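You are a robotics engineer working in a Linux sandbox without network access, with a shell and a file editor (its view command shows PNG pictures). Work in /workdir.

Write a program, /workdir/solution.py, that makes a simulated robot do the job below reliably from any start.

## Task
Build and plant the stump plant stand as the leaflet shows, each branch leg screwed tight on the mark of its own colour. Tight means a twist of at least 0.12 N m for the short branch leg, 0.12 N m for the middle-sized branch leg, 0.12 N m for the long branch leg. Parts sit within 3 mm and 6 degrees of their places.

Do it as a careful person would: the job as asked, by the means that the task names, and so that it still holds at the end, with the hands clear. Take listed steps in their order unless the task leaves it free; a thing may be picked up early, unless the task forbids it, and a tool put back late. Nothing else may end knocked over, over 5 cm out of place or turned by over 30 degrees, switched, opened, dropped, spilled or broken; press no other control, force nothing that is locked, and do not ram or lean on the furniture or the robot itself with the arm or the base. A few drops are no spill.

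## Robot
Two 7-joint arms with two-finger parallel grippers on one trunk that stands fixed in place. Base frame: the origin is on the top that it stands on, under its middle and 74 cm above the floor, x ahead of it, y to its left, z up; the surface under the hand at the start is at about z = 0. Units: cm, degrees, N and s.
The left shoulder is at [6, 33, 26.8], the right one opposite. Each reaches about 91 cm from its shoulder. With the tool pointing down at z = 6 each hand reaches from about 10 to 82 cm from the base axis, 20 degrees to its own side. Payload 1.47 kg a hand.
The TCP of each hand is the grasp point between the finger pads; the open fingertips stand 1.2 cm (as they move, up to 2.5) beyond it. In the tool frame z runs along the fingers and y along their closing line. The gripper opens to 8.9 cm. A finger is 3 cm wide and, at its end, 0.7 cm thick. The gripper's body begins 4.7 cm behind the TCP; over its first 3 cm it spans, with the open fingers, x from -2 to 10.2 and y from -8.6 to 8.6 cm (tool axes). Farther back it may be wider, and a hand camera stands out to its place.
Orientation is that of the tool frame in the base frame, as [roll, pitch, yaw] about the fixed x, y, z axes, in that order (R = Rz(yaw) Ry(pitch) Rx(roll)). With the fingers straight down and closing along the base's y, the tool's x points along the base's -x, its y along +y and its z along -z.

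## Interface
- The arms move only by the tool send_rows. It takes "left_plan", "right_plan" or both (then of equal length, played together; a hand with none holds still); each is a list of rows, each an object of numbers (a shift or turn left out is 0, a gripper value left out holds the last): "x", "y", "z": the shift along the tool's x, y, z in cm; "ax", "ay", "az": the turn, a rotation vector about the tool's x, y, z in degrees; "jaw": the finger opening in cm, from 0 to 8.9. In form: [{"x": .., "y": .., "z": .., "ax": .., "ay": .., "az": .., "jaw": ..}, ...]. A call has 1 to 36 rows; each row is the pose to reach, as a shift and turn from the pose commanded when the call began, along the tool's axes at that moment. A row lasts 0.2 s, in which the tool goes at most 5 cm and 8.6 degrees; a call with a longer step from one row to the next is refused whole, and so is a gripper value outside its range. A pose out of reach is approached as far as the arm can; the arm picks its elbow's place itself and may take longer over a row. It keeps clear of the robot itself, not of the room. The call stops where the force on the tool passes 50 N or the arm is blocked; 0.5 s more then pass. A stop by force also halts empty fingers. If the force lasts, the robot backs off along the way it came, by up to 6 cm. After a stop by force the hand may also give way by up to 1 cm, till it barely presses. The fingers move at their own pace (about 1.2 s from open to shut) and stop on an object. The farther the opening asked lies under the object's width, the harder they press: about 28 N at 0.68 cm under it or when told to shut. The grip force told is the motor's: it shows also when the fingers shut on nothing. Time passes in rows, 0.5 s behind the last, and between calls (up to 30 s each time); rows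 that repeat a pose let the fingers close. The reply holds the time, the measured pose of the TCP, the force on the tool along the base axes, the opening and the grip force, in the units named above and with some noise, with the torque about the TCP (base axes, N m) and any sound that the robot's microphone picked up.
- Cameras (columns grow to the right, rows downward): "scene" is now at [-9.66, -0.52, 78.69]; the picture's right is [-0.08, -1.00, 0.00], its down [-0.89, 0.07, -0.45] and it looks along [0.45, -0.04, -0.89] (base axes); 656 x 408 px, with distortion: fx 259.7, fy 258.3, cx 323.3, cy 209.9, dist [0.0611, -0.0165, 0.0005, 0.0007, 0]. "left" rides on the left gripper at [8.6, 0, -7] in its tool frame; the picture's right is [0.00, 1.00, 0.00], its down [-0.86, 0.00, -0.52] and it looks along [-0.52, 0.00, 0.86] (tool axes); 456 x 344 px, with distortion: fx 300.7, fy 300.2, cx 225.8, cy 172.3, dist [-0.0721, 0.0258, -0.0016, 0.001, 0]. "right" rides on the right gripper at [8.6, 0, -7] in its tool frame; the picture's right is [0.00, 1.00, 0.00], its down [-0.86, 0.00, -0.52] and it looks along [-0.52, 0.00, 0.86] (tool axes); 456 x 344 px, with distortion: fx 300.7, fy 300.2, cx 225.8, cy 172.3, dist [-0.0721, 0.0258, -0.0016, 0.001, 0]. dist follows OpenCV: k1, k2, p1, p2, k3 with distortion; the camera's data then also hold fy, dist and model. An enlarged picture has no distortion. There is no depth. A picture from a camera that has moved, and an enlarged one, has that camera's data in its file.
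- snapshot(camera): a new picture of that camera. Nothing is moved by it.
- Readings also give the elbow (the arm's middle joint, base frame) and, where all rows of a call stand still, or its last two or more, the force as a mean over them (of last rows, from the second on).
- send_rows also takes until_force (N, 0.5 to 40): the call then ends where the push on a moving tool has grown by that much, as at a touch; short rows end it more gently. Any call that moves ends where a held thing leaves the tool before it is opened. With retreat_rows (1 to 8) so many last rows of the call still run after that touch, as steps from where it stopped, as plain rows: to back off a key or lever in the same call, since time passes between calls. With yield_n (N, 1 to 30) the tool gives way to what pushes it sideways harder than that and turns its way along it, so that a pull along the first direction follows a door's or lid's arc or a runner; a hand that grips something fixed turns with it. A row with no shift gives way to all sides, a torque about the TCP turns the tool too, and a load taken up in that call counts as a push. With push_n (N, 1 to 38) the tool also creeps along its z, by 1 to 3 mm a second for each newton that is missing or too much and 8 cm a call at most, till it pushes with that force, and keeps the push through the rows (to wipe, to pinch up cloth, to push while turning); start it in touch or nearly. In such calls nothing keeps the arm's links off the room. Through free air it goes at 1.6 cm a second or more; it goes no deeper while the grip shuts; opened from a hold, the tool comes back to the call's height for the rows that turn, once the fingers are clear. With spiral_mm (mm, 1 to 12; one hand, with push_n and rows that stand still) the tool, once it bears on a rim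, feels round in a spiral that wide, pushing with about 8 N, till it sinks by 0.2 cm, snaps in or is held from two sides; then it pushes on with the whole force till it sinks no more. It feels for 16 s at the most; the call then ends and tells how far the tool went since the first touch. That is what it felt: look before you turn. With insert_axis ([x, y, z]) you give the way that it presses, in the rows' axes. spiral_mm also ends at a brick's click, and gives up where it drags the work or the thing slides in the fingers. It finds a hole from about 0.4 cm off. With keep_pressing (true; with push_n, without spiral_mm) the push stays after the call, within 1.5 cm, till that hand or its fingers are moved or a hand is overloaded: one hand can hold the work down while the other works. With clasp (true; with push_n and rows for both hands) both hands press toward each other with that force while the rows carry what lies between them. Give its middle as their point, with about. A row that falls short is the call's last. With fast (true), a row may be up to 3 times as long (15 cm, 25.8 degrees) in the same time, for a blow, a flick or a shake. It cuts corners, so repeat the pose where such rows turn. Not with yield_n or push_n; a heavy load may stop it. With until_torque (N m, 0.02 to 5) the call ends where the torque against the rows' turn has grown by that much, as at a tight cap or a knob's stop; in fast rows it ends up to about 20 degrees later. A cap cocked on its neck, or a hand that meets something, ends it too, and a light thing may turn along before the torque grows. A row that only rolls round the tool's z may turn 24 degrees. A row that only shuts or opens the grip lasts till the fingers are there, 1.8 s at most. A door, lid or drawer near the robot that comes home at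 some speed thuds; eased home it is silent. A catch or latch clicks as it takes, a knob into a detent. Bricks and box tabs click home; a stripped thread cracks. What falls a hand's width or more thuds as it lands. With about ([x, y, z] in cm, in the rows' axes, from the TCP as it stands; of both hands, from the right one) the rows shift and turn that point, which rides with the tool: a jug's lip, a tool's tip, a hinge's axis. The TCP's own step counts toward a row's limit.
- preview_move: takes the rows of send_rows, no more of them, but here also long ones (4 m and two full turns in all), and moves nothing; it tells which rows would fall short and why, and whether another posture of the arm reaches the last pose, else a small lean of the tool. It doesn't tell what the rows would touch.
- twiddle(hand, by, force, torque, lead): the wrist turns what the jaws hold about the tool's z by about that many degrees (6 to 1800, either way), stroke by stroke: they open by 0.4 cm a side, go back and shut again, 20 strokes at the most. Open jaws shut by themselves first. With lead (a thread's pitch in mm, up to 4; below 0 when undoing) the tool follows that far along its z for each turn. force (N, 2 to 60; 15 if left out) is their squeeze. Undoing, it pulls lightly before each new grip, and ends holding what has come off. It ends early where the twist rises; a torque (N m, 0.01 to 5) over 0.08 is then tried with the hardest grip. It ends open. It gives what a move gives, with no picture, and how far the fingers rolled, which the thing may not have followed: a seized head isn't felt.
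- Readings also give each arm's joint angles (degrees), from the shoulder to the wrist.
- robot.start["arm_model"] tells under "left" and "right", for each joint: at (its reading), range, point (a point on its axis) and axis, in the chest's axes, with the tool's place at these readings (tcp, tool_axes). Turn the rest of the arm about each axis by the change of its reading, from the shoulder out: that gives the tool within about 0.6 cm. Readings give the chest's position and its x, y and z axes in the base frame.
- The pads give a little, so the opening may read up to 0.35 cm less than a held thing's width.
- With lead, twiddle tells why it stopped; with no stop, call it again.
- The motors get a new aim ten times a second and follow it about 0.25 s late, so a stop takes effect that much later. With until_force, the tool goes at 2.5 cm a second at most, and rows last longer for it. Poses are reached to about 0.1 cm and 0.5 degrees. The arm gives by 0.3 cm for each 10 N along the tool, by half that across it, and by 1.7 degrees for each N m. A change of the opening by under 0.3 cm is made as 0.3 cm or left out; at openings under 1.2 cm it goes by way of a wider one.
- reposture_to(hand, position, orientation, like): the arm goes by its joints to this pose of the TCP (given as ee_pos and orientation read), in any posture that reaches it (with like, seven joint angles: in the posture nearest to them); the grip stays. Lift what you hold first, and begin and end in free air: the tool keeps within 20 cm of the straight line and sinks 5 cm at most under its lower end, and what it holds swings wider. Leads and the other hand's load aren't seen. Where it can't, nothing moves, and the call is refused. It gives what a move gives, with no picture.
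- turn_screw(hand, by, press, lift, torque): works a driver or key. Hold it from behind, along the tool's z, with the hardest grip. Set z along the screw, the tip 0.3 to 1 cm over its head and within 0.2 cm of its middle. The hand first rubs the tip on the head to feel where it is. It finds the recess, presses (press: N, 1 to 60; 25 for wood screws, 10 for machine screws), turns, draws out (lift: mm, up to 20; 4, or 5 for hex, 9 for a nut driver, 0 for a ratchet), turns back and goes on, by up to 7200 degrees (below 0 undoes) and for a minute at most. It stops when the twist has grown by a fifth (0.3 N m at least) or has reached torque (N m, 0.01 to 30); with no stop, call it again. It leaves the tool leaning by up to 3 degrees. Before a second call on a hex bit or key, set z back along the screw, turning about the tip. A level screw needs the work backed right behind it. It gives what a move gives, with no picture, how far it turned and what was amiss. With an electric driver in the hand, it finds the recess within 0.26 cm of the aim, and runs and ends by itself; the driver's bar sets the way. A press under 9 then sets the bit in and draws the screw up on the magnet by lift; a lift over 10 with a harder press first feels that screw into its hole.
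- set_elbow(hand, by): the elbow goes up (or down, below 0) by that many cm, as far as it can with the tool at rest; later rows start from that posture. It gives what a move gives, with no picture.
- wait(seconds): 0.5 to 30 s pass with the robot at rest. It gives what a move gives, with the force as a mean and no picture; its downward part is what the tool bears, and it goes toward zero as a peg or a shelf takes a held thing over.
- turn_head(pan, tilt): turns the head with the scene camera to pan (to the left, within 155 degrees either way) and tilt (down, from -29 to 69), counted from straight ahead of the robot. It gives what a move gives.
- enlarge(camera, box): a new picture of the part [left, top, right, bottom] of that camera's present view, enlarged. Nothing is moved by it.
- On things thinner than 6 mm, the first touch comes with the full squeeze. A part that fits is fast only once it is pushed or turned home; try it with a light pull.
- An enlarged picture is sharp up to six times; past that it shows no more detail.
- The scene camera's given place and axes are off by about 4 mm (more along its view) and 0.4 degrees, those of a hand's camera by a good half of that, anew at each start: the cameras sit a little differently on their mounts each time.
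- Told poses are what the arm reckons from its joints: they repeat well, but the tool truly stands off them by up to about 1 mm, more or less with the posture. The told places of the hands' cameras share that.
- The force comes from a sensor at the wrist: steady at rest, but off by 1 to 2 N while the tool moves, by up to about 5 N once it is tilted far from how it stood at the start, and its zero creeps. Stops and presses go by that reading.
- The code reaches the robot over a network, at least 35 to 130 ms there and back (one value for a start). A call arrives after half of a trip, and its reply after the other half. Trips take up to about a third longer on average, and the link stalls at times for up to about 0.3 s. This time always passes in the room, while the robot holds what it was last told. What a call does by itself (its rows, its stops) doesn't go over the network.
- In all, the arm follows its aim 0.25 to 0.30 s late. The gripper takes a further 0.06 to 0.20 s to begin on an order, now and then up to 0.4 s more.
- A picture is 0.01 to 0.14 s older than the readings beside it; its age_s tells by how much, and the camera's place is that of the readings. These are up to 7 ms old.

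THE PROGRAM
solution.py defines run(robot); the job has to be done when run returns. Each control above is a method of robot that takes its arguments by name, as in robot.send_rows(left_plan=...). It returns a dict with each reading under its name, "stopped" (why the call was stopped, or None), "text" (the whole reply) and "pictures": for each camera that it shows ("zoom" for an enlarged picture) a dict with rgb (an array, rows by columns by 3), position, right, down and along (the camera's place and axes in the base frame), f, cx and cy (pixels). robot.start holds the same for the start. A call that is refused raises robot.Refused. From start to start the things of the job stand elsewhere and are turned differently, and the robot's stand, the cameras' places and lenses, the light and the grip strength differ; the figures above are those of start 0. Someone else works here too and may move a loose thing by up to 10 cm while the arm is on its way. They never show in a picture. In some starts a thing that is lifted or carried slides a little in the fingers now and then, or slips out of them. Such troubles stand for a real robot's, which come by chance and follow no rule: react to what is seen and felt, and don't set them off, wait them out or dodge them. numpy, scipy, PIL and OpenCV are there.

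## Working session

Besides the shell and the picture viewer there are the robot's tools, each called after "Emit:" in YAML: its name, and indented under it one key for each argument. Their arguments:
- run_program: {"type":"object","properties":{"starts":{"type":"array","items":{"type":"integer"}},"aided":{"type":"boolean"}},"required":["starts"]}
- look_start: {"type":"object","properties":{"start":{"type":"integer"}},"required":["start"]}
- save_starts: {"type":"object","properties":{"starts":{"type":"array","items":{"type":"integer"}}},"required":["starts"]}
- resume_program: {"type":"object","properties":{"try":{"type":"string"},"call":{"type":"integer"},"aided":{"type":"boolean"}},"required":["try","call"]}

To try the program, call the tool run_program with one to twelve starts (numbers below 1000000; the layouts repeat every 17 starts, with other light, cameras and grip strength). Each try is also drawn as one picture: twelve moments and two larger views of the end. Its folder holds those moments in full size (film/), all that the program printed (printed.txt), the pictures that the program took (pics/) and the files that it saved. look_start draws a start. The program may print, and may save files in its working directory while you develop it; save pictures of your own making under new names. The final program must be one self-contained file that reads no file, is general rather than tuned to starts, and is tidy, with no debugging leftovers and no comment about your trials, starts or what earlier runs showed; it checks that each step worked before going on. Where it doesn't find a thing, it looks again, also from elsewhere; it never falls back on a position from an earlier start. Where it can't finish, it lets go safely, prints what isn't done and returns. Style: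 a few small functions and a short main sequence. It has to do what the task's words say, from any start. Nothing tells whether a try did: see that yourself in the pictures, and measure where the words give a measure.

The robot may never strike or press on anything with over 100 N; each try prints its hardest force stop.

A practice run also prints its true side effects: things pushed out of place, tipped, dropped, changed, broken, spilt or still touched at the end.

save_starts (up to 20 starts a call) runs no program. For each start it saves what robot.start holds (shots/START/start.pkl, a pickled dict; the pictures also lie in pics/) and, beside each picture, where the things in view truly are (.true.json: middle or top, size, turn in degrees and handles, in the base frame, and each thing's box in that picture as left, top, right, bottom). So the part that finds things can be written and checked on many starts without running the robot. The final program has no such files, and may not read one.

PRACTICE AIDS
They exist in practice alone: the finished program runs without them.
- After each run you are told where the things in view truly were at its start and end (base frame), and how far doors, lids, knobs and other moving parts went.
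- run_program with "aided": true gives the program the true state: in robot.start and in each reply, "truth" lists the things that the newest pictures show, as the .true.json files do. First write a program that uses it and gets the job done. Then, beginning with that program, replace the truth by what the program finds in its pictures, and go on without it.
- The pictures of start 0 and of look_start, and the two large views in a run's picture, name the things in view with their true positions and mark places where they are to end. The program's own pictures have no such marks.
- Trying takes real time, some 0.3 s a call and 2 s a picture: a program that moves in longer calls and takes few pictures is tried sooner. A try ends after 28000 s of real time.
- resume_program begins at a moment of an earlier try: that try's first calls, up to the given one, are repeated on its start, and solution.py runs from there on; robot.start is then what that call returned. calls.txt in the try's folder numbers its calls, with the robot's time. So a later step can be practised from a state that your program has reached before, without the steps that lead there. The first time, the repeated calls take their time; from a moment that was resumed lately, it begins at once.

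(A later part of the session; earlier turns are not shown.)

```bash
cd /workdir && cat src/e_scene.py
```

```text
# ---------------------------------------------------------------- what is where

# The kinds that a patch of each colour may belong to, and about how wide that patch is.
PATCHES = [
    ('wood', 3, ['stump', 'strip', 'slice']), ('red', 2, ['orange pot']), ('blue', 2, ['blue pot']),
    ('yellow', 2, ['yellow pot']), ('purple', 1.4, ['rosette']), ('green', 1.4, ['barrel cactus']),
    ('teal', 1.4, ['column cactus']), ('bark', 1.2, ['long leg', 'middle leg', 'short leg']), ('grey', 2.4, ['saucer']),
    ('soil', 2, ['rosette'])]
STOCK = {kind: 3 if kind in ('slice', 'saucer') else 1 for _, _, kinds in PATCHES for kind in kinds}
# The leans at which a kind may rest, and the yaws that look different while it stands.
LEANS = {'slice': [0, 90], 'saucer': [0, 180], 'rosette': [0, 80, 180], 'barrel cactus': [0, 80, 98], 'column cactus': [0, 80, 99],
         'orange pot': [0, 180, 76], 'blue pot': [0, 180, 76], 'yellow pot': [0, 180, 76],
         'long leg': [0, 90, 180], 'middle leg': [0, 90, 180], 'short leg': [0, 90, 180]}
YAWS = {'stump': range(0, 360, 15), 'strip': range(0, 180, 15), 'slice': range(0, 180, 20)}
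LIKELY, CERTAIN = 0.3, 0.5


def aslant(thing):
    """Whether a thing's axis is off the vertical."""
    return 8 < lean(thing.pose) < 172


def alike(one, other):
    """Whether two sightings can only be of the same thing."""
    return one.kind == other.kind and (STOCK[one.kind] == 1 or norm((one.middle() - other.middle()) * (1, 1, 2)) < 2)


def resting(thing, spot, leaning, yaw):
    """The thing with its middle over a spot and its lowest point at that spot's height."""
    thing = thing.at(spin(yaw) @ frame(turn=(leaning, 0, 0)))
    return thing.at(frame(spot - (*thing.middle()[:2], thing.bottom())) @ thing.pose)


def best_match(things, picture, reach):
    score, pose = max((match(thing, picture, reach) for thing in things), key=lambda found: found[0])
    return score, things[0].at(pose)


def track(thing, picture, reach, others=()):
    """The thing where it shows near its pose, with a trust that colours and edges both have to earn."""
    _, thing = best_match([thing], picture, reach)
    angles = (0, -7, 7, -14, 14) if aslant(thing) or thing.kind in YAWS else (0,)
    score, thing = best_match([thing.turned((0, 0, angle)) for angle in angles], picture, 0.6)
    found = fit(thing, others, [picture], (0.3, 0.3, 0, 0, 0, 4 * (len(angles) > 1)))
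    thing.pose, thing.trust = found.pose, score * found.share
    thing.error = picture.error(thing.middle()) / max(picture.shown(thing), 0.1) ** 2
    return thing


def propped(thing, picture, others):
    """The thing in the pose that shows best if it may lean any way."""
    found = []
    for angle in range(0, 360, 60):
        guess = track(thing.turned(placed(spin(angle), (20, 0, 0))), picture, 1)
        for reach in (0.7, 0.35):
            guess.pose = fit(guess, others, [picture], (0.5, 0.5, 0.7, 8, 8, 8), reach=reach).pose
        found.append(track(guess, picture, 0.2, others))
    return max(found, key=lambda thing: thing.trust + min(thing.bottom() + 0.4, 0))


def hole_shade(thing, picture):
    """How bright the darkest spot in the middle of a slice's upper face is against the wood round it."""
    face = placed(thing.pose, (0, 0, 1 + np.sign(thing.pose[2, 2])))
    pixel, scale = picture.project(face), picture.scale(face)
    shade = cv2.GaussianBlur(picture.rgb.mean(2), (0, 0), 0.2 * scale)
    grid = np.mgrid[-1:1.1:0.2, -1:1.1:0.2].reshape(2, -1).T * scale
    return picture.read(shade, pixel + 0.5 * grid).min() / (np.median(picture.read(shade, pixel + 1.3 * grid)) + 1)


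def patches(picture, colour, width, region):
    """Yields the middles of a colour's patches in a region, which the caller may shrink meanwhile."""
    width = int(width * picture.scale(picture.at_height(picture.size / 2, 0))) + 1
    for _ in range(16):
        heat = cv2.blur(cv2.blur(picture.odds[colour] * picture.open * region, (width, width)), (width, width))
        _, peak, _, pixel = cv2.minMaxLoc(heat)
        if peak < 0.35:
            return
        yield np.array(pixel)
        cv2.circle(region, pixel, width, 0, -1)


def table_outline(pictures):
    """The pose of the table top's middle and its half sizes."""
    points = []
    for picture in pictures:
        green = cv2.blur(picture.odds['table'] * picture.open, (5, 5)) > 0.5
        _, labels, stats, _ = cv2.connectedComponentsWithStats(cv2.morphologyEx(
            green.astype(np.uint8), cv2.MORPH_OPEN, np.ones((7, 7))))
        points.append(picture.at_height(np.argwhere(labels == 1 + stats[1:, 4].argmax())[:, ::-1], 0))
    centre, size, yaw = cv2.minAreaRect(np.vstack(points)[:, :2].astype(np.float32))
    return frame((*centre, 0), (0, 0, yaw)), np.array(size) / 2


def find_leaflet(picture, region):
    """The leaflet, placed so that its front covers the most paper and the least else."""
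    paper = cv2.morphologyEx(picture.odds['grey'], cv2.MORPH_CLOSE, np.ones((9, 9)))
    worth = (paper - 0.5) * picture.open
    pixel = np.array(cv2.minMaxLoc(cv2.blur(worth * region, (45, 45)))[3])
    spot, front = picture.at_height(pixel, 13), Thing('leaflet', np.eye(4)).lofts()[0][[0, -1], 4::8]
    front = front.reshape(-1, 3)

    def loss(place):
        return -(worth * picture.area(placed(frame((*place[:2], 0), (0, 0, place[2])), front))).sum()

    away = heading(spot - picture.pose[:3, 3]) - 90
    starts = [np.r_[placed(spin(yaw), (0, 2, 0))[:2] + spot[:2], yaw] for yaw in away + np.arange(-90, 91, 45)]
    best = min((minimize(loss, start, method='Nelder-Mead',
                         options={'initial_simplex': start + np.diag([6, 6, 15, 0])[:, :3], 'xatol': 0.3, 'fatol': 20})
                for start in starts), key=lambda result: result.fun)
    leaflet = Thing('leaflet', frame((*best.x[:2], 0), (0, 0, best.x[2])))
    return leaflet.at(fit(leaflet, [], [picture], (1, 1, 0, 0, 0, 3), reach=1.5).pose)


class Scene:
    """The table, the furniture, the loose things and the stand, as last seen."""

    def __init__(self):
        self.furniture, self.loose = [Thing('post', np.eye(4))], []
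        self.table, self.half = frame((28, 0, 0)), np.array([18, 25])
        self.stump, self.mounted, self.tight = None, {}, set()
        self.unseen, self.focus, self.lost = np.zeros((0, 3)), None, set()

    def furnish(self, pictures):
        """Find the table and the leaflet, and keep the room beyond the table's end and back out of bounds."""
        table, half = table_outline(pictures)
        self.table, self.half = table, half
        leaflet = find_leaflet(pictures[-1], pictures[-1].area(self.corners(6)))
        quarters = round(heading((inv(table) @ leaflet.pose)[:, 0]) / 90)
        self.table, self.half = table @ spin(90 * quarters), np.roll(half, quarters)
        self.furniture[1:] = [leaflet, Thing('wall', self.table @ frame((0.8 - self.half[0], 0, 0))),
                              Thing('bench', self.table @ frame((0, self.half[1], 0)))]

    def follow_leaflet(self, picture):
        """Take over the leaflet's pose from an overview if someone has shifted it."""
        leaflet = find_leaflet(picture, picture.area(self.corners(6)))
        if 1.5 < norm(leaflet.points() - self.furniture[1].points(), axis=1).max() < 25:
            self.furniture[1] = leaflet

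    def corners(self, height, inset=0):
        return placed(self.table, np.array(list(itertools.product((-1, 1), (-1, 1), (0, 1)))) * (*self.half - inset, height))

    def inland(self, points):
        """How far points are from the table's edge."""
        return (self.half - np.abs(placed(inv(self.table), points)[..., :2])).min(-1)

    def part(self, mark, layer):
        """A mounted part with its pose in the base frame."""
        return self.mounted[mark, layer].at(self.stump.pose @ self.mounted[mark, layer].pose)

    def top(self, mark):
        """The highest layer over a mark, or -1 if it is bare."""
        return sum(other == mark for other, _ in self.mounted) - 1

    def built(self):
        return [self.stump, *(self.part(*place) for place in self.mounted)] if self.stump else []

    def stand(self, but=None):
        """The stump and the parts on it as one thing."""
        stand = self.stump.at(self.stump.pose)
        for place in self.mounted.keys() - {but}:
            stand.join(self.part(*place))
        return stand

    def things(self, but=None):
        return [thing for thing in self.loose if thing is not but] + self.built()

    def missing(self, kind):
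        return sum(thing.kind == kind for thing in self.things()) < STOCK[kind]

    def spots(self, step, inset):
        """A grid of spots on the table."""
        spots = placed(self.table, np.mgrid[-100:100:step, -100:100:step, :1].reshape(3, -1).T)
        return spots[self.inland(spots) > inset]

    def lose(self, thing):
        """Note that a thing is no longer where it was, and that the table round there wants another look."""
        spots = self.spots(3, 2)
        self.loose = [other for other in self.loose if other is not thing]
        self.focus = thing.middle() * (1, 1, 0)
        self.unseen = np.vstack([self.unseen, spots[norm(spots - self.focus, axis=1) < 14]])
        self.lost.add(thing.kind)

    def table_colour(self, picture):
        """The middle colour of the table where it should be bare, or None if too little of it shows."""
        pixels = np.mgrid[4:picture.size[0]:8, 4:picture.size[1]:8].reshape(2, -1).T
        bare = picture.open.copy()
        for thing in self.things():
            bare[picture.area(thing.points()) > 0] = False
        pixels = pixels[picture.read(bare, pixels) & (self.inland(picture.at_height(pixels, 0)) > 1)]
        return np.median(picture.rgb[pixels[:, 1], pixels[:, 0]], 0) if len(pixels) > 100 else None

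    def review(self, picture):
        """Follow the known loose things that a picture shows, and forget those in whose place it shows bare table."""
        for thing in [thing for thing in self.loose if picture.shown(thing) > 0.7]:
            seen, part = track(thing, picture, 1.5), picture.near(thing, 0)
            if seen.trust > max(LIKELY, min(thing.trust, CERTAIN) - 0.1):
                thing.follow(seen)
            elif (part.odds['table'][draw([thing], part)[0] > 0].mean() > 0.55
                  or thing.trust < CERTAIN and seen.error < 1.4 * thing.error):
                self.lose(thing)

    def tick_off(self, picture):
        """Strike the spots of the table that a picture shows in full from those still to be looked at."""
        shown = cv2.erode(picture.open.astype(np.uint8), np.ones((25, 25)), borderValue=0)
        for part in self.built():
            shown[picture.area(part.points()) > 0] = 0
        self.unseen = self.unseen[(picture.read(shown, picture.project(self.unseen)) == 0)
                                  | (picture.scale(self.unseen) < 5)]

    def bases(self):
        return [thing for thing in self.things() if lean(thing.pose) < 8]

    def floors(self, kind, picture, pixel, above):
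        """The heights of what could bear a thing whose middle shows at a pixel and is so far above its lowest point."""
        heights = {base.floor() for base in self.bases()
                   if base.face < 6 and base.beside([picture.at_height(pixel, base.floor() + above)])[0] < 1.5}
        return {0, STRIP_HEIGHT * ('leg' in kind and self.missing('strip')), *heights} if kind in LEANS else {0}

    def credit(self, thing):
        """The trust in a thing, less for an unusual pose and for one that is sunk into its floor or hovers over it."""
        spots, bottom = thing.middle() + 0.7 * np.vstack([np.eye(3), -np.eye(3)]), thing.bottom()
        floors = np.max([np.zeros(len(spots))] + [base.floor() * (base.beside(spots) < 0.01) for base in self.bases()], 0)
        astray = bottom < floors.min() - 0.3 or bottom > floors.max() + 0.3 and not self.missing('strip')
        unusual = int(lean(thing.pose) > 8 and 'leg' not in thing.kind) + int(bottom > 0.3)
        return thing.trust - 0.04 * unusual - 0.15 * astray

    def recognise(self, kind, picture, pixel):
        """The resting thing of a kind that best explains a patch of the picture."""
        model, found = Thing(kind, np.eye(4)), []
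        for leaning in LEANS.get(kind, [0]):
            above = resting(model, np.zeros(3), leaning, 0).middle()[2]
            for floor in self.floors(kind, picture, pixel, above):
                spot = picture.at_height(pixel, floor + above) - (0, 0, above)
                yaws = range(0, 360, 20) if leaning % 180 else YAWS.get(kind, [0])
                score, thing = best_match([resting(model, spot, leaning, yaw) for yaw in yaws], picture,
                                          0.7 * model.radius())
                found.append(track(thing, picture, 1) if score > LIKELY / 2 else thing)
        return max(found, key=self.credit)

    def scrutinise(self, thing, picture):
        """How a thing that is not among the known ones really lies, from a close picture of where it should be."""
        others = [other for other in self.things() if apart(other.pose, thing.pose) < 18]
        guesses = [thing, self.recognise(thing.kind, picture, picture.project(thing.middle()))]
        guesses += [guess.turned((0, 0, 180)) for guess in guesses if aslant(guess)]
        seen = max((track(guess, picture, 1.5, others) for guess in guesses), key=self.credit)
        if thing.kind in self.lost and gaps(seen.shell()[None], others + self.furniture)[0] < 0.6:
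            leaning = propped(seen, picture, others)
            seen = leaning if leaning.trust > seen.trust + 0.06 else seen
        if thing.kind == 'slice' and (hole_shade(seen, picture) < 0.6) == (lean(seen.pose) < 90):
            seen.pose = seen.turned(180 * seen.pose[:3, 0]).pose
        return seen

    def discover(self, picture):
        """Take in the things that a picture shows and that are not known yet."""
        for colour, width, kinds in PATCHES:
            wanted = any(kind in self.lost and self.missing(kind) for kind in kinds)
            if colour == 'soil' and not wanted:
                continue
            region = picture.area(self.corners(0, 2.5) if colour == 'bark' else self.corners(5, 2))
            for thing in self.things():
                explain(region, picture, thing, colour, wanted)
            for pixel in patches(picture, colour, width, region):
                thing = max((self.recognise(kind, picture, pixel) for kind in kinds), key=self.credit)
                if self.admit(thing, picture):
                    explain(region, picture, thing, colour, wanted)

    def take_in(self, picture):
        self.review(picture)
        self.discover(picture)
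        self.tick_off(picture)

    def unmount(self, picture, mark):
        """Count the top part over a mark as loose again, wherever a picture shows it, and give it."""
        part = self.part(mark, self.top(mark))
        self.lost.add(self.mounted.pop((mark, self.top(mark))).kind)
        self.loose.append(part)
        self.take_in(picture)
        return part

    def admit(self, thing, picture):
        """Add a thing if its place is free and it shows well enough, or very well once its kind is complete."""
        rivals = [other.trust for other in self.loose if other.kind == thing.kind]
        trust, share = (LIKELY, 0.35) if self.missing(thing.kind) else (min([0.57, *rivals]) + 0.05, 0.7)
        solid = [other for other in self.things() if 'pot' not in other.kind]
        taken = (any(norm(thing.middle() - other.middle()) < 1.2 for other in self.things())
                 or gaps(np.r_[thing.middle(), 0][None], solid) < -0.4)
        offshore = self.inland(thing.middle()) < (1 if thing.trust < CERTAIN else -2)
        faint = thing.trust < trust or picture.shown(thing) < share
        if faint or taken or offshore or thing.kind == 'stump' and self.stump:
            return False
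        if thing.kind == 'stump':
            self.stump = thing
        else:
            self.loose.append(thing)
        return True


def explain(region, picture, thing, colour, sparingly):
    """Take what a thing covers out of a region: only what has the colour, or all but wood on which things may lie."""
    if placed(inv(picture.pose), thing.middle())[2] > 3:
        bands, colours = draw([thing], picture)
        bare = np.isin(colours, ('wood', 'plank')) & (colour != 'wood') & (thing.kind != 'slice')
        covered = np.isin(colours, (colour, 'plank' * (colour == 'wood'))) if sparingly else ~bare
        rim = int(0.8 * picture.scale(thing.middle())) | 1
        region[cv2.dilate((covered[bands] & (bands > 0)).astype(np.uint8), np.ones((rim, rim))) > 0] = 0
```

```bash
cd /workdir && sed -n 280,312p src/g_task.py; cat dev/hooks.py; cat src/a_head.py; ls runs runs/029* | head -60
```

```text
def check_load(hand, picture):
    """Bring the pose of the held thing up to date if it has slid along the fingers or turned between them."""
    seen = sight_load(hand, picture, hand.seeming)
    sight, shift = seen.middle() - hand.camera[:3, 3], seen.middle() - hand.seeming.middle()
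    slide, turn = shift[2] - shift[0] * sight[2] / sight[0], twist(seen.pose @ inv(hand.seeming.pose))[5]
    change = frame((0, 0, slide * (abs(slide) > 0.15)), (0, 0, turn * (abs(turn) > 1)))
    hand.held.pose, hand.seeming.pose = change @ hand.held.pose, change @ hand.seeming.pose


def touch_down(hand, work, above):
    """Lower the held thing until it bears; gives its height over where it belongs."""
    hand.move(lifted(work, max(above + 1, hand.pose[2, 3] - work[2, 3] - 2)))
    if not hand.move(lifted(work, above), 0.4, until_force=4):
        hand.centre(lifted(work, above))
        hand.move(lifted(work, -1.2), 0.12, until_force=2.5)
    return hand.pose[2, 3] - work[2, 3]


def release(hand):
    """Open the fingers and draw them up and away; gives the thing as it was left."""
    thing = hand.load()
    thing.trust, thing.error = 0.6, 0.3
    hand.let_go()
    hand.scene.loose.append(thing)
    hand.move(lifted(hand.pose, 7), 2.5)
    return thing


def set_down(hand, takers):
    """Put the held thing on a bare spot of the table, upright or on the way to that."""
    plan = plan_setting_down(hand, hand.held, free_spots(hand.scene, hand.pose[:3, 3], takers))
    if not plan:


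# ==== dev hooks
import sys, time, pickle, traceback, builtins, os
np.set_printoptions(suppress=True, linewidth=200)
NAMES={'stump foot':'stump','log slice':'slice','pot saucer':'saucer','orange thumb pot':'orange pot','blue thumb pot':'blue pot','yellow thumb pot':'yellow pot','rosette succulent':'rosette','barrel cactus':'barrel cactus','column cactus':'column cactus','short branch leg':'short leg','middle-sized branch leg':'middle leg','long branch leg':'long leg','plant stand leaflet':'leaflet','peg strip':'strip'}
D={'cell':None,'n':0,'t0':time.time(),'depth':0,'looks':[]}
def log(*a):
    c=D['cell']; D['f'].write('%6.1f %s%s\n'%(c.readings['time_s'] if c else 0,' '*D['depth'],' '.join(str(np.round(x,2).tolist()) if isinstance(x,(np.ndarray,float)) else str(x) for x in a)))
def print(*a):
    log('##',*a)
    e=sys.exc_info()[1]
    if e and not isinstance(e,(Setback,D['cell'].robot.Refused)): log(traceback.format_exc()); builtins.print('BUG',traceback.format_exc()[-400:])
    if 'sits over' not in a[0] and 'is tight' not in a[0] and D.setdefault('p',[]).append(1) is None and (len(D['p'])<9 or 'Setback' not in a[0]): builtins.print(int(D['cell'].readings['time_s']),*[str(x)[:110] for x in a])
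def versus(thing):
    c=[t for t in D['cell'].readings.get('truth') or [] if NAMES.get(t['name'])==thing.kind]
    if not c: return ''
    t=min(c,key=lambda t:norm(np.array(t['centre'])-thing.middle())); d=thing.middle()-t['centre']
    if thing.kind=='stump': d[2]=0
    yaw=heading(thing.pose[:,2 if 45<lean(thing.pose)<135 else 0])
    return 'err %s lean %.0f/%s'%(d.round(2).tolist(),lean(thing.pose),t['tilt'])+(' dyaw %.1f'%((yaw-t['yaw']+90)%180-90) if aslant(thing) or thing.kind in YAWS else '')
def wrap(owner,name,before=None,after=None):
    f=getattr(owner,name) if owner else globals()[name]
    def g(*a,**k):
        if before: log(name,*before(*a,**k))
        D['depth']+=1
        try: r=f(*a,**k)
        finally: D['depth']-=1
        if after: log(name,'->',*after(r,*a,**k))
        return r
    if owner: setattr(owner,name,g)
    else: globals()[name]=g
_init=Cell.__init__
def _i(self,robot): _init(self,robot); D['cell']=self
Cell.__init__=_i
_call=Cell.call
def _c(self,control,**k):
    D['n']+=1
    try: r=_call(self,control,**k)
    except self.robot.Refused as e: log('REFUSED',control,str(e)[:150]); raise
    s=r.get('stopped')
    if s and 'asked' not in s: log('STOP call',D['n'],control,s[:160])
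    for l in r['text'].split('\n'):
        if 'sound' in l.lower() or 'heard' in l.lower(): log('SOUND',l[:100])
    for h in ('left','right'):
        F=np.array(r.get(h+'_ft_force',[0,0,0]))
        if norm(F)>9 and r[h+'_ee_pos'][2]<70: log('FORCE call',D['n'],control,h,F,np.array(r[h+'_ft_torque']))
    return r
Cell.call=_c
_dev=Cell.develop
def _d(self,camera,data,mount=np.eye(4),**kw):
    p=_dev(self,camera,data,mount,**kw); k=len(D['looks'])
    rec={'k':k,'call':D['n'],'camera':camera,'data':dict(data,rgb=cv2.imencode('.jpg',data['rgb'],[1,95,cv2.IMWRITE_JPEG_SAMPLING_FACTOR,cv2.IMWRITE_JPEG_SAMPLING_FACTOR_444])[1]),'mount':mount,'readings':{a:b for a,b in self.readings.items() if a not in('pictures','text')},
         'loose':[(t.kind,t.pose.copy(),t.trust) for t in self.scene.loose],'stump':self.scene.stump and self.scene.stump.pose.copy(),'mounted':{a:(b.kind,b.pose) for a,b in self.scene.mounted.items()},
         'furniture':[(t.kind,t.pose) for t in self.scene.furniture],'table':(self.scene.table,self.scene.half),'held':[h.held and (h.held.kind,h.held.pose.copy()) for h in self.hands],'by':sys._getframe(3 if sys._getframe(2).f_code.co_name=='view' else 2).f_code.co_name,'ref':self.table_colours.get(camera)}
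    D['looks'].append(k); pickle.dump(rec,D['lf']); D['lf'].flush(); log('look',k,camera,'call',D['n']); return p
Cell.develop=_d
def brief(t): return '%s %.2f %s%s%s'%(t.kind.replace(' cactus',''),t.trust,str(t.middle()[:2].round().astype(int).tolist()).replace(' ',''),' L%.0f'%lean(t.pose) if lean(t.pose)>5 else '',' z%.1f'%t.points()[:,2].min() if abs(t.points()[:,2].min())>.3 else '')
def inv_(cell): return [' | '.join(map(brief,cell.scene.loose)),'missing',[k for k in STOCK if cell.scene.missing(k)]]
wrap(None,'survey',None,lambda r,c:inv_(c))
wrap(None,'peer',None,lambda r,c:inv_(c)[1:])
wrap(None,'calibrate',lambda h:[h.side],lambda r,h:[twist(h.mount),versus(h.scene.stump)])
wrap(None,'locate_stand',None,lambda r,s,*a,**k:[r,twist(s.stump.pose)[[0,1,5]],versus(s.stump)])
wrap(Scene,'scrutinise',None,lambda r,s,t,p:[brief(r),versus(r)]+(['hole',float(hole_shade(r,p))] if t.kind=='slice' else []))
wrap(None,'propped',None,lambda r,t,p,o:[brief(t),'=>',brief(r)])
_ad=Scene.admit
def _a(s,t,p):
    r=_ad(s,t,p)
    if r and len(D['looks'])>4: log('admit',brief(t),versus(t))
    return r
Scene.admit=_a
wrap(Scene,'lose',lambda s,t:[brief(t),sys._getframe(2).f_code.co_name])
wrap(None,'pick_up',lambda t,p:[brief(t),p.hand.side,'cost %.1f tilt %.0f w %.1f'%(p.cost,heading(-p.poses[-1][2,2::-2]),p.width)],lambda r,t,p:['w',p.hand.width])
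_cl=check_load
def check_load(h,p):
    a=h.seeming.at(h.seeming.pose); b=sight_load(h,p,a); v=versus(h.load()); _cl(h,p); ch=twist(h.seeming.pose@inv(a.pose))
    log('load moved',b.middle()-a.middle(),twist(b.pose@inv(a.pose))[4:],'w',h.width,v,*(['ADOPT',ch[[2,5]],versus(h.load())] if norm(ch)>.01 else []))
wrap(None,'close_on',None,lambda r,h,t:['seeming',h.seeming.middle()-h.held.middle(),twist(h.seeming.pose@inv(h.held.pose))[4:],versus(h.load())])
wrap(None,'touch_down',None,lambda r,h,w,a:[r,'off',h.pose[:2,3]-w[:2,3],h.reading('ft_force')])
wrap(None,'sink',None,lambda r,h,w,l:[r,h.pose[:3,3]-w[:3,3],h.reading('ft_force')])
wrap(None,'release',None,lambda r,h:[brief(r),'tilt %.0f'%heading(-h.pose[2,2::-2])])
wrap(None,'mount',lambda h,m,l:[h.side,m,l])
wrap(None,'shove',lambda c,t,k:[brief(t)])
wrap(None,'inspect',lambda *a:[])
_cs=sits
def sits(s,p,m,l,goal,leeway=0):
    r=_cs(s,p,m,l,goal,leeway); goal=lifted(goal,.4*(m not in s.tight)); seen=s.part(m,l).at(goal); o=[s.stand(but=(m,l)),*s.loose]
    if l<s.top(m): seen.pose,seen.trust,_=fit(seen,o,[p],(.3,.3,0,0,0,6*(l==1)),reach=.7)
    else: seen=track(seen,p,.8,o)
    log('seat' if l==s.top(m) else 'under',m,l,r,'trust',float(seen.trust),twist(inv(goal)@seen.pose)[[0,1,5]],versus(seen)); return r
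wrap(Scene,'unmount',lambda s,p,m:[m,s.top(m)])
_sw=Hand.swing
def _s(h,g,c=2):
    r=_sw(h,g,c)
    if not r or c<2: log('swing',h.side,r,c,g.round(),h.joints.round())
    return r
Hand.swing=_s
wrap(None,'tighten',lambda c,m:[m])
wrap(None,'wrist_room',None,lambda r,*a:[r])
wrap(None,'twist_felt',None,lambda r,h:[float(r),'q7',float(h.joints[6]),h.reading('ft_force')])
_rt=Hand.route
def _r(h,g):
    try: r=_rt(h,g)
    except Setback:
        log('NOROUTE',h.side,h.joints.round(),g.round(),h.arm.poses(g[None])[0][:3,3],h.clearance(np.array([h.joints,g]),h.width,h.scene.things()),h.clearance(np.linspace(h.joints,g,12),h.width,h.scene.things())); raise
    log('route',h.side,len(r)-2,'vias',g.round()); return r
Hand.route=_r
_run=run
def run(robot):
    D['f']=open('log.txt','w',buffering=1); D['lf']=open('looks.pkl','wb'); pickle.dump({k:v for k,v in robot.start.items()},D['lf'])
    try: _run(robot)
    except Exception:
        log(traceback.format_exc()); builtins.print(traceback.format_exc()[-600:])
    builtins.print('real %.0f cpu %.0f'%(time.time()-D['t0'],time.process_time()))
wrap(Scene,'follow_leaflet',None,lambda r,s,p:[twist(s.furniture[1].pose)[[0,1,5]]])
"""Builds and plants the stump plant stand.

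Lengths are in cm and angles in degrees; a pose is a 4x4 matrix in the base frame.
"""
import contextlib
import copy
import functools
import itertools
from collections import namedtuple

import cv2
import numpy as np
from scipy.optimize import minimize
from scipy.spatial.transform import Rotation

inv = np.linalg.inv
norm = np.linalg.norm


class Setback(Exception):
    """A step did not work and has to be taken again."""


class Changed(Setback):
    """A harmless setback after which the scene is still known."""


# ---------------------------------------------------------------- poses

def frame(position=(0, 0, 0), turn=(0, 0, 0)):
    """The pose with this position and rotation vector."""
    pose = np.eye(4)
    pose[:3, :3] = Rotation.from_rotvec(turn, degrees=True).as_matrix()
    pose[:3, 3] = position
    return pose


def twist(pose):
    """The position and rotation vector of a pose, as six numbers."""
    return np.r_[pose[:3, 3], Rotation.from_matrix(pose[:3, :3]).as_rotvec(degrees=True)]


def spin(angle):
    return frame(turn=(0, 0, angle))


def lifted(pose, by):
    return frame((0, 0, by)) @ pose


def placed(pose, points):
    return np.asarray(points) @ pose[:3, :3].T + pose[:3, 3]


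def heading(vector):
    return np.degrees(np.arctan2(vector[1], vector[0]))


def lean(pose):
    """The angle between a pose's z axis and the vertical."""
    return np.degrees(np.arccos(np.clip(pose[2, 2], -1, 1)))


def apart(one, other):
    """The level distance between two poses."""
    return norm(one[:2, 3] - other[:2, 3])


def hand_pose(position, yaw, tilt=0, bank=0):
    """Fingers down with the camera on the side of yaw; a tilt above 0 lowers the camera, a bank one of the fingers."""
    return frame(position, (0, 0, yaw)) @ frame(turn=(180 + bank, 0, 0)) @ frame(turn=(0, -tilt, 0))

runs:
002_start1
003_start5
004_start0
004_start11
004_start5
004_start8
005_start5
006_start5
007_start5
008_start5
009_start5
010_start5
011_start0
011_start13
011_start8
012_start13
014_start8
015_start0
015_start1
015_start2
015_start3
015_start4
015_start5
015_start6
015_start7
016_start10
016_start11
016_start12
016_start13
016_start14
016_start15
016_start16
016_start9
017_start15
018_start5
019_start0
019_start5
019_start9
020_start17
020_start18
020_start19
020_start20
020_start21
020_start22
020_start23
020_start24
020_start25
020_start26
020_start27
020_start32
021_start17
021_start18
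021_start19
021_start22
021_start25
021_start27
021_start28
021_start29
021_start30
```

```bash
cd /workdir && ls runs | tail -30; cat dev/f.sh; sed -n 1,400p runs/029_start57/log.txt | grep -v "route\|look\|swing" | sed -n 1,90p
```

```text
026_start39
026_start40
026_start41
026_start43
026_start46
026_start47
026_start48
027_start37
028_start0
028_start1
028_start11
028_start13
028_start2
028_start4
028_start5
028_start6
028_start8
028_start9
029_start49
029_start50
029_start51
029_start52
029_start53
029_start54
029_start55
029_start56
029_start57
029_start58
029_start59
029_start60
#!/bin/bash
# usage: f.sh RUN from to [width] [extra grep -v]
grep -v "route\|look \|twist_felt\|wrist_room\|FORCE.*\[-\?[67]\.[0-9]*, \|inspect$\|${5:-zzzz}" /workdir/runs/$1/log.txt | awk -v a=$2 -v b=$3 '$1>=a && $1<=b' | sed 's/ -> / /; s/, /,/g; s/  */ /g' | cut -c1-${4:-125}
  19.2  follow_leaflet -> [62.25, -33.79, -91.86]
  19.2  admit stump 0.75 [26,-36] 
  19.2  admit slice 0.80 [21,1] 
  19.2  admit slice 0.86 [17,-18] 
  19.2  admit slice 0.79 [36,-13] 
  19.2  admit strip 0.67 [47,-13] 
  19.2  admit orange pot 0.77 [38,-60] 
  19.2  admit rosette 0.60 [45,-49] 
  19.2  admit barrel 0.61 [42,-41] 
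  19.2  admit column 0.58 [46,-31] 
  19.2  admit short leg 0.71 [28,-16] L90 
  19.2  admit long leg 0.57 [47,-7] z1.2 
  19.2  admit middle leg 0.63 [40,-5] L90 
  19.2  admit saucer 0.84 [55,-62] 
  19.2 survey -> slice 0.80 [21,1] | slice 0.86 [17,-18] | slice 0.79 [36,-13] | strip 0.67 [47,-13] | orange pot 0.77 [38,-60] | rosette 0.60 [45,-49] | barrel 0.61 [42,-41] | column 0.58 [46,-31] | short leg 0.71 [28,-16] L90 | long leg 0.57 [47,-7] z1.2 | middle leg 0.63 [40,-5] L90 | saucer 0.84 [55,-62] missing ['blue pot', 'yellow pot', 'saucer']
  34.1 peer -> missing ['blue pot', 'yellow pot', 'saucer']
  38.9  admit blue pot 0.92 [17,-54] 
  38.9  admit yellow pot 0.89 [6,-51] 
  38.9  admit saucer 0.83 [23,-63] 
  38.9 peer -> missing ['saucer']
  41.0 peer -> missing ['saucer']
  46.9 peer -> missing ['saucer']
  46.9 calibrate left
  62.6  locate_stand -> True [26.02, -35.91, -88.7] 
  67.3  locate_stand -> True [26.12, -36.32, -88.58] 
  67.3 calibrate -> [0.05, 0.17, 0.33, -0.04, 0.03, 0.0] 
  67.3 calibrate right
  77.2  locate_stand -> True [25.98, -36.34, -88.74] 
  81.6  locate_stand -> True [25.98, -36.0, -88.69] 
  83.1  locate_stand -> True [25.87, -35.98, -88.5] 
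  88.1  locate_stand -> True [25.82, -36.35, -88.57] 
  88.1 calibrate -> [-0.1, 0.03, 0.48, -0.11, -0.14, -0.02] 
  88.1 pick_up short leg 0.72 [27,-16] L90 right cost 6.9 tilt 33 w 3.7
 103.5  scrutinise -> short leg 0.66 [27,-17] L90 
 103.5  admit saucer 0.43 [23,-43] z5.0 
 111.5  close_on -> seeming [0.14, 0.01, -0.2] [-0.66, 0.0] 
 112.9 pick_up -> w 2.21
 118.4 load moved [0.01, 0.01, 0.06] [1.42, -0.0] w 2.21 
 127.2 touch_down -> -0.06 off [-0.02, -0.0] [0.2, -0.6, -0.2]
 129.7 release -> short leg 0.60 [40,9] tilt -57
 129.7 pick_up short leg 0.60 [40,9] right cost 1.0 tilt -0 w 3.7
 135.3  scrutinise -> short leg 0.47 [40,9] 
 146.0  close_on -> seeming [0.18, -0.0, -0.09] [-1.85, 0.0] 
 147.4 pick_up -> w 2.21
 147.4 mount right red 0
 149.6  REFUSED reposture_to it found no way there; nothing moved
 151.4  REFUSED reposture_to it found no way there; nothing moved
 155.6  load moved [-0.13, 0.01, 0.01] [0.31, -0.0] w 2.21 
 155.6  locate_stand -> True [26.12, -36.1, -88.7] 
 161.4   touch_down -> 0.89 off [0.02, 0.02] [-0.1, -0.5, -0.1]
 163.8  sink -> True [-0.11, 0.02, 0.49] [-2.5, -3.5, -0.9]
 167.8  release -> short leg 0.60 [21,-36] z5.5 tilt 0
 167.8  seat red 0 True trust 0.68 [-0.2, 0.0, 0.0] 
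 167.8 ## The short leg sits over the red mark.
 167.8 tighten red
 167.8  wrist_room -> (-90.0, 160.0)
 167.8  wrist_room -> (-15.0, 10.0)
 167.8  wrist_room -> (-195.0, 55.0)
 167.8  wrist_room -> (-130.0, 115.0)
 167.8  wrist_room -> (-55.0, 25.0)
 167.8  wrist_room -> (-10.0, 65.0)
 167.8  wrist_room -> (-185.0, 20.0)
 167.8  wrist_room -> (-145.0, 65.0)
 178.6  locate_stand -> True [26.01, -36.04, -89.58] 
 178.6  seat red 0 True trust 0.66 [0.04, 0.02, 0.0] 
 183.3  wrist_room -> (-195.0, 50.0)
 189.4  twist_felt -> -0.01 q7 158.2 [0.0, -0.1, 0.2]
 195.3  wrist_room -> (-230.0, 10.0)
 200.2  twist_felt -> -0.01 q7 153.8 [0.1, 0.0, 0.1]
 205.6  wrist_room -> (-230.0, 10.0)
 210.5  twist_felt -> 0.0 q7 153.7 [0.2, 0.1, 0.1]
 215.9  wrist_room -> (-230.0, 10.0)
 222.6  twist_felt -> -0.01 q7 154.2 [0.1, 0.2, 0.1]
 228.5  wrist_room -> (-230.0, 10.0)
 233.4  twist_felt -> -0.01 q7 154.8 [0.2, -0.2, 0.1]
 238.8  wrist_room -> (-230.0, 10.0)
 243.7  twist_felt -> -0.01 q7 154.5 [0.2, 0.1, 0.2]
 249.1  wrist_room -> (-230.0, 10.0)
 253.9  twist_felt -> -0.01 q7 154.5 [0.3, 0.0, 0.1]
 257.8  twist_felt -> -0.09 q7 113.3 [0.8, 2.3, 0.8]
 259.9  twist_felt -> 0.05 q7 111.0 [0.7, 3.0, 0.5]
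 261.9  twist_felt -> 0.08 q7 108.0 [1.1, 3.4, 0.6]
 263.9  twist_felt -> 0.09 q7 105.4 [1.2, 3.7, 0.7]
 265.9  twist_felt -> 0.09 q7 102.5 [2.3, 1.9, 0.5]
 267.9  twist_felt -> 0.1 q7 99.3 [2.5, -0.9, 0.1]
 269.9  twist_felt -> 0.08 q7 96.2 [0.3, -0.3, 0.3]
 271.9  twist_felt -> 0.14 q7 93.7 [-0.1, 0.2, 0.2]
 273.9  twist_felt -> 0.17 q7 91.0 [-0.1, -0.4, 0.2]
 276.1  twist_felt -> 0.08 q7 88.0 [0.0, -0.8, 0.2]
 278.1  twist_felt -> 0.21 q7 85.6 [1.7, -1.7, -0.1]
```

```bash
cd /workdir && dev/f.sh 029_start57 540 760 170 | head -70; grep -h "touch_down\|sink ->" runs/02[5-9]_start*/log.txt | wc -l
```

```text
 540.1 FORCE call 348 send_rows right [-10.4,0.6,7.6] [0.05,0.23,0.01]
 540.8 touch_down 5.21 off [-0.5,0.24] [-0.7,-0.4,0.3]
 540.8 ## Setback: the long leg met something on the way down.
 545.8 load moved [0.0,0.0,0.0] [0.0,-0.0] w 2.21 
 548.0 touch_down 4.92 off [0.06,0.1] [0.4,0.4,-0.1]
 548.0 ## Setback: the long leg met something on the way down.
 553.1 load moved [0.0,0.0,0.0] [0.0,-0.0] w 2.21 
 556.1 touch_down 3.12 off [0.01,0.03] [0.1,-0.5,0.4]
 556.1 ## Setback: the long leg met something on the way down.
 560.3 load moved [0.0,0.0,0.0] [0.0,-0.0] w 2.21 
 563.3 touch_down 3.14 off [-0.11,0.1] [-1.0,0.5,1.1]
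 563.3 ## Setback: the long leg met something on the way down.
 567.8 load moved [0.0,0.0,0.0] [0.0,-0.0] w 2.16 
 569.9 touch_down 4.82 off [-0.01,0.05] [0.4,-0.7,0.1]
 569.9 ## Setback: the long leg met something on the way down.
 576.6 load moved [0.0,0.0,0.0] [0.0,-0.0] w 2.16 
 581.3 touch_down 1.34 off [-0.1,0.1] [-0.5,1.5,0.5]
 584.5 release long leg 0.60 [36,13] z1.3 tilt -0
 589.2 follow_leaflet [62.25,-33.79,-91.86]
 589.2 locate_stand False [25.94,-35.98,-89.79] 
 589.2 lose saucer 0.43 [23,-43] z5.0 review
 589.2 survey slice 0.78 [21,1] | slice 0.78 [17,-18] | slice 0.48 [36,-13] | strip 0.44 [47,-13] | orange pot 0.75 [38,-60] | rosette 0.57 [45,-49] | barrel 0.56 [41,-40
 589.2 pick_up long leg 0.60 [36,13] right cost 2.3 tilt -0 w 3.7
 611.4 scrutinise long leg 0.27 [36,13] L90 
 611.4 lose long leg 0.27 [36,13] L90 examine
 625.1 admit long leg 0.31 [39,1] L90 
 625.1 peer missing ['saucer']
 639.3 lose long leg 0.31 [39,1] L90 review
 639.3 admit long leg 0.31 [44,0] L90 
 639.3 peer missing ['saucer']
 657.6 lose long leg 0.31 [44,0] L90 review
 657.6 admit long leg 0.35 [33,14] L90 
 657.6 peer missing ['saucer']
 672.4 peer missing ['saucer']
 672.4 pick_up long leg 0.35 [33,14] L90 right cost 10.3 tilt 20 w 3.7
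 698.0 scrutinise long leg 0.25 [39,18] L90 
 698.0 lose long leg 0.25 [39,18] L90 examine
 698.0 admit long leg 0.32 [37,17] L90 
 716.6 lose long leg 0.32 [37,17] L90 review
 716.6 admit long leg 0.31 [35,12] L180 
 716.6 admit long leg 0.38 [37,14] L90 
 716.6 peer missing ['saucer']
 730.9 lose long leg 0.31 [35,12] L180 review
 730.9 lose long leg 0.38 [37,14] L90 review
 730.9 admit long leg 0.38 [34,6] L90 
 730.9 peer missing ['saucer']
 748.7 lose long leg 0.38 [34,6] L90 review
 748.7 admit long leg 0.38 [35,12] L180 
 748.7 peer missing ['saucer']
996
```

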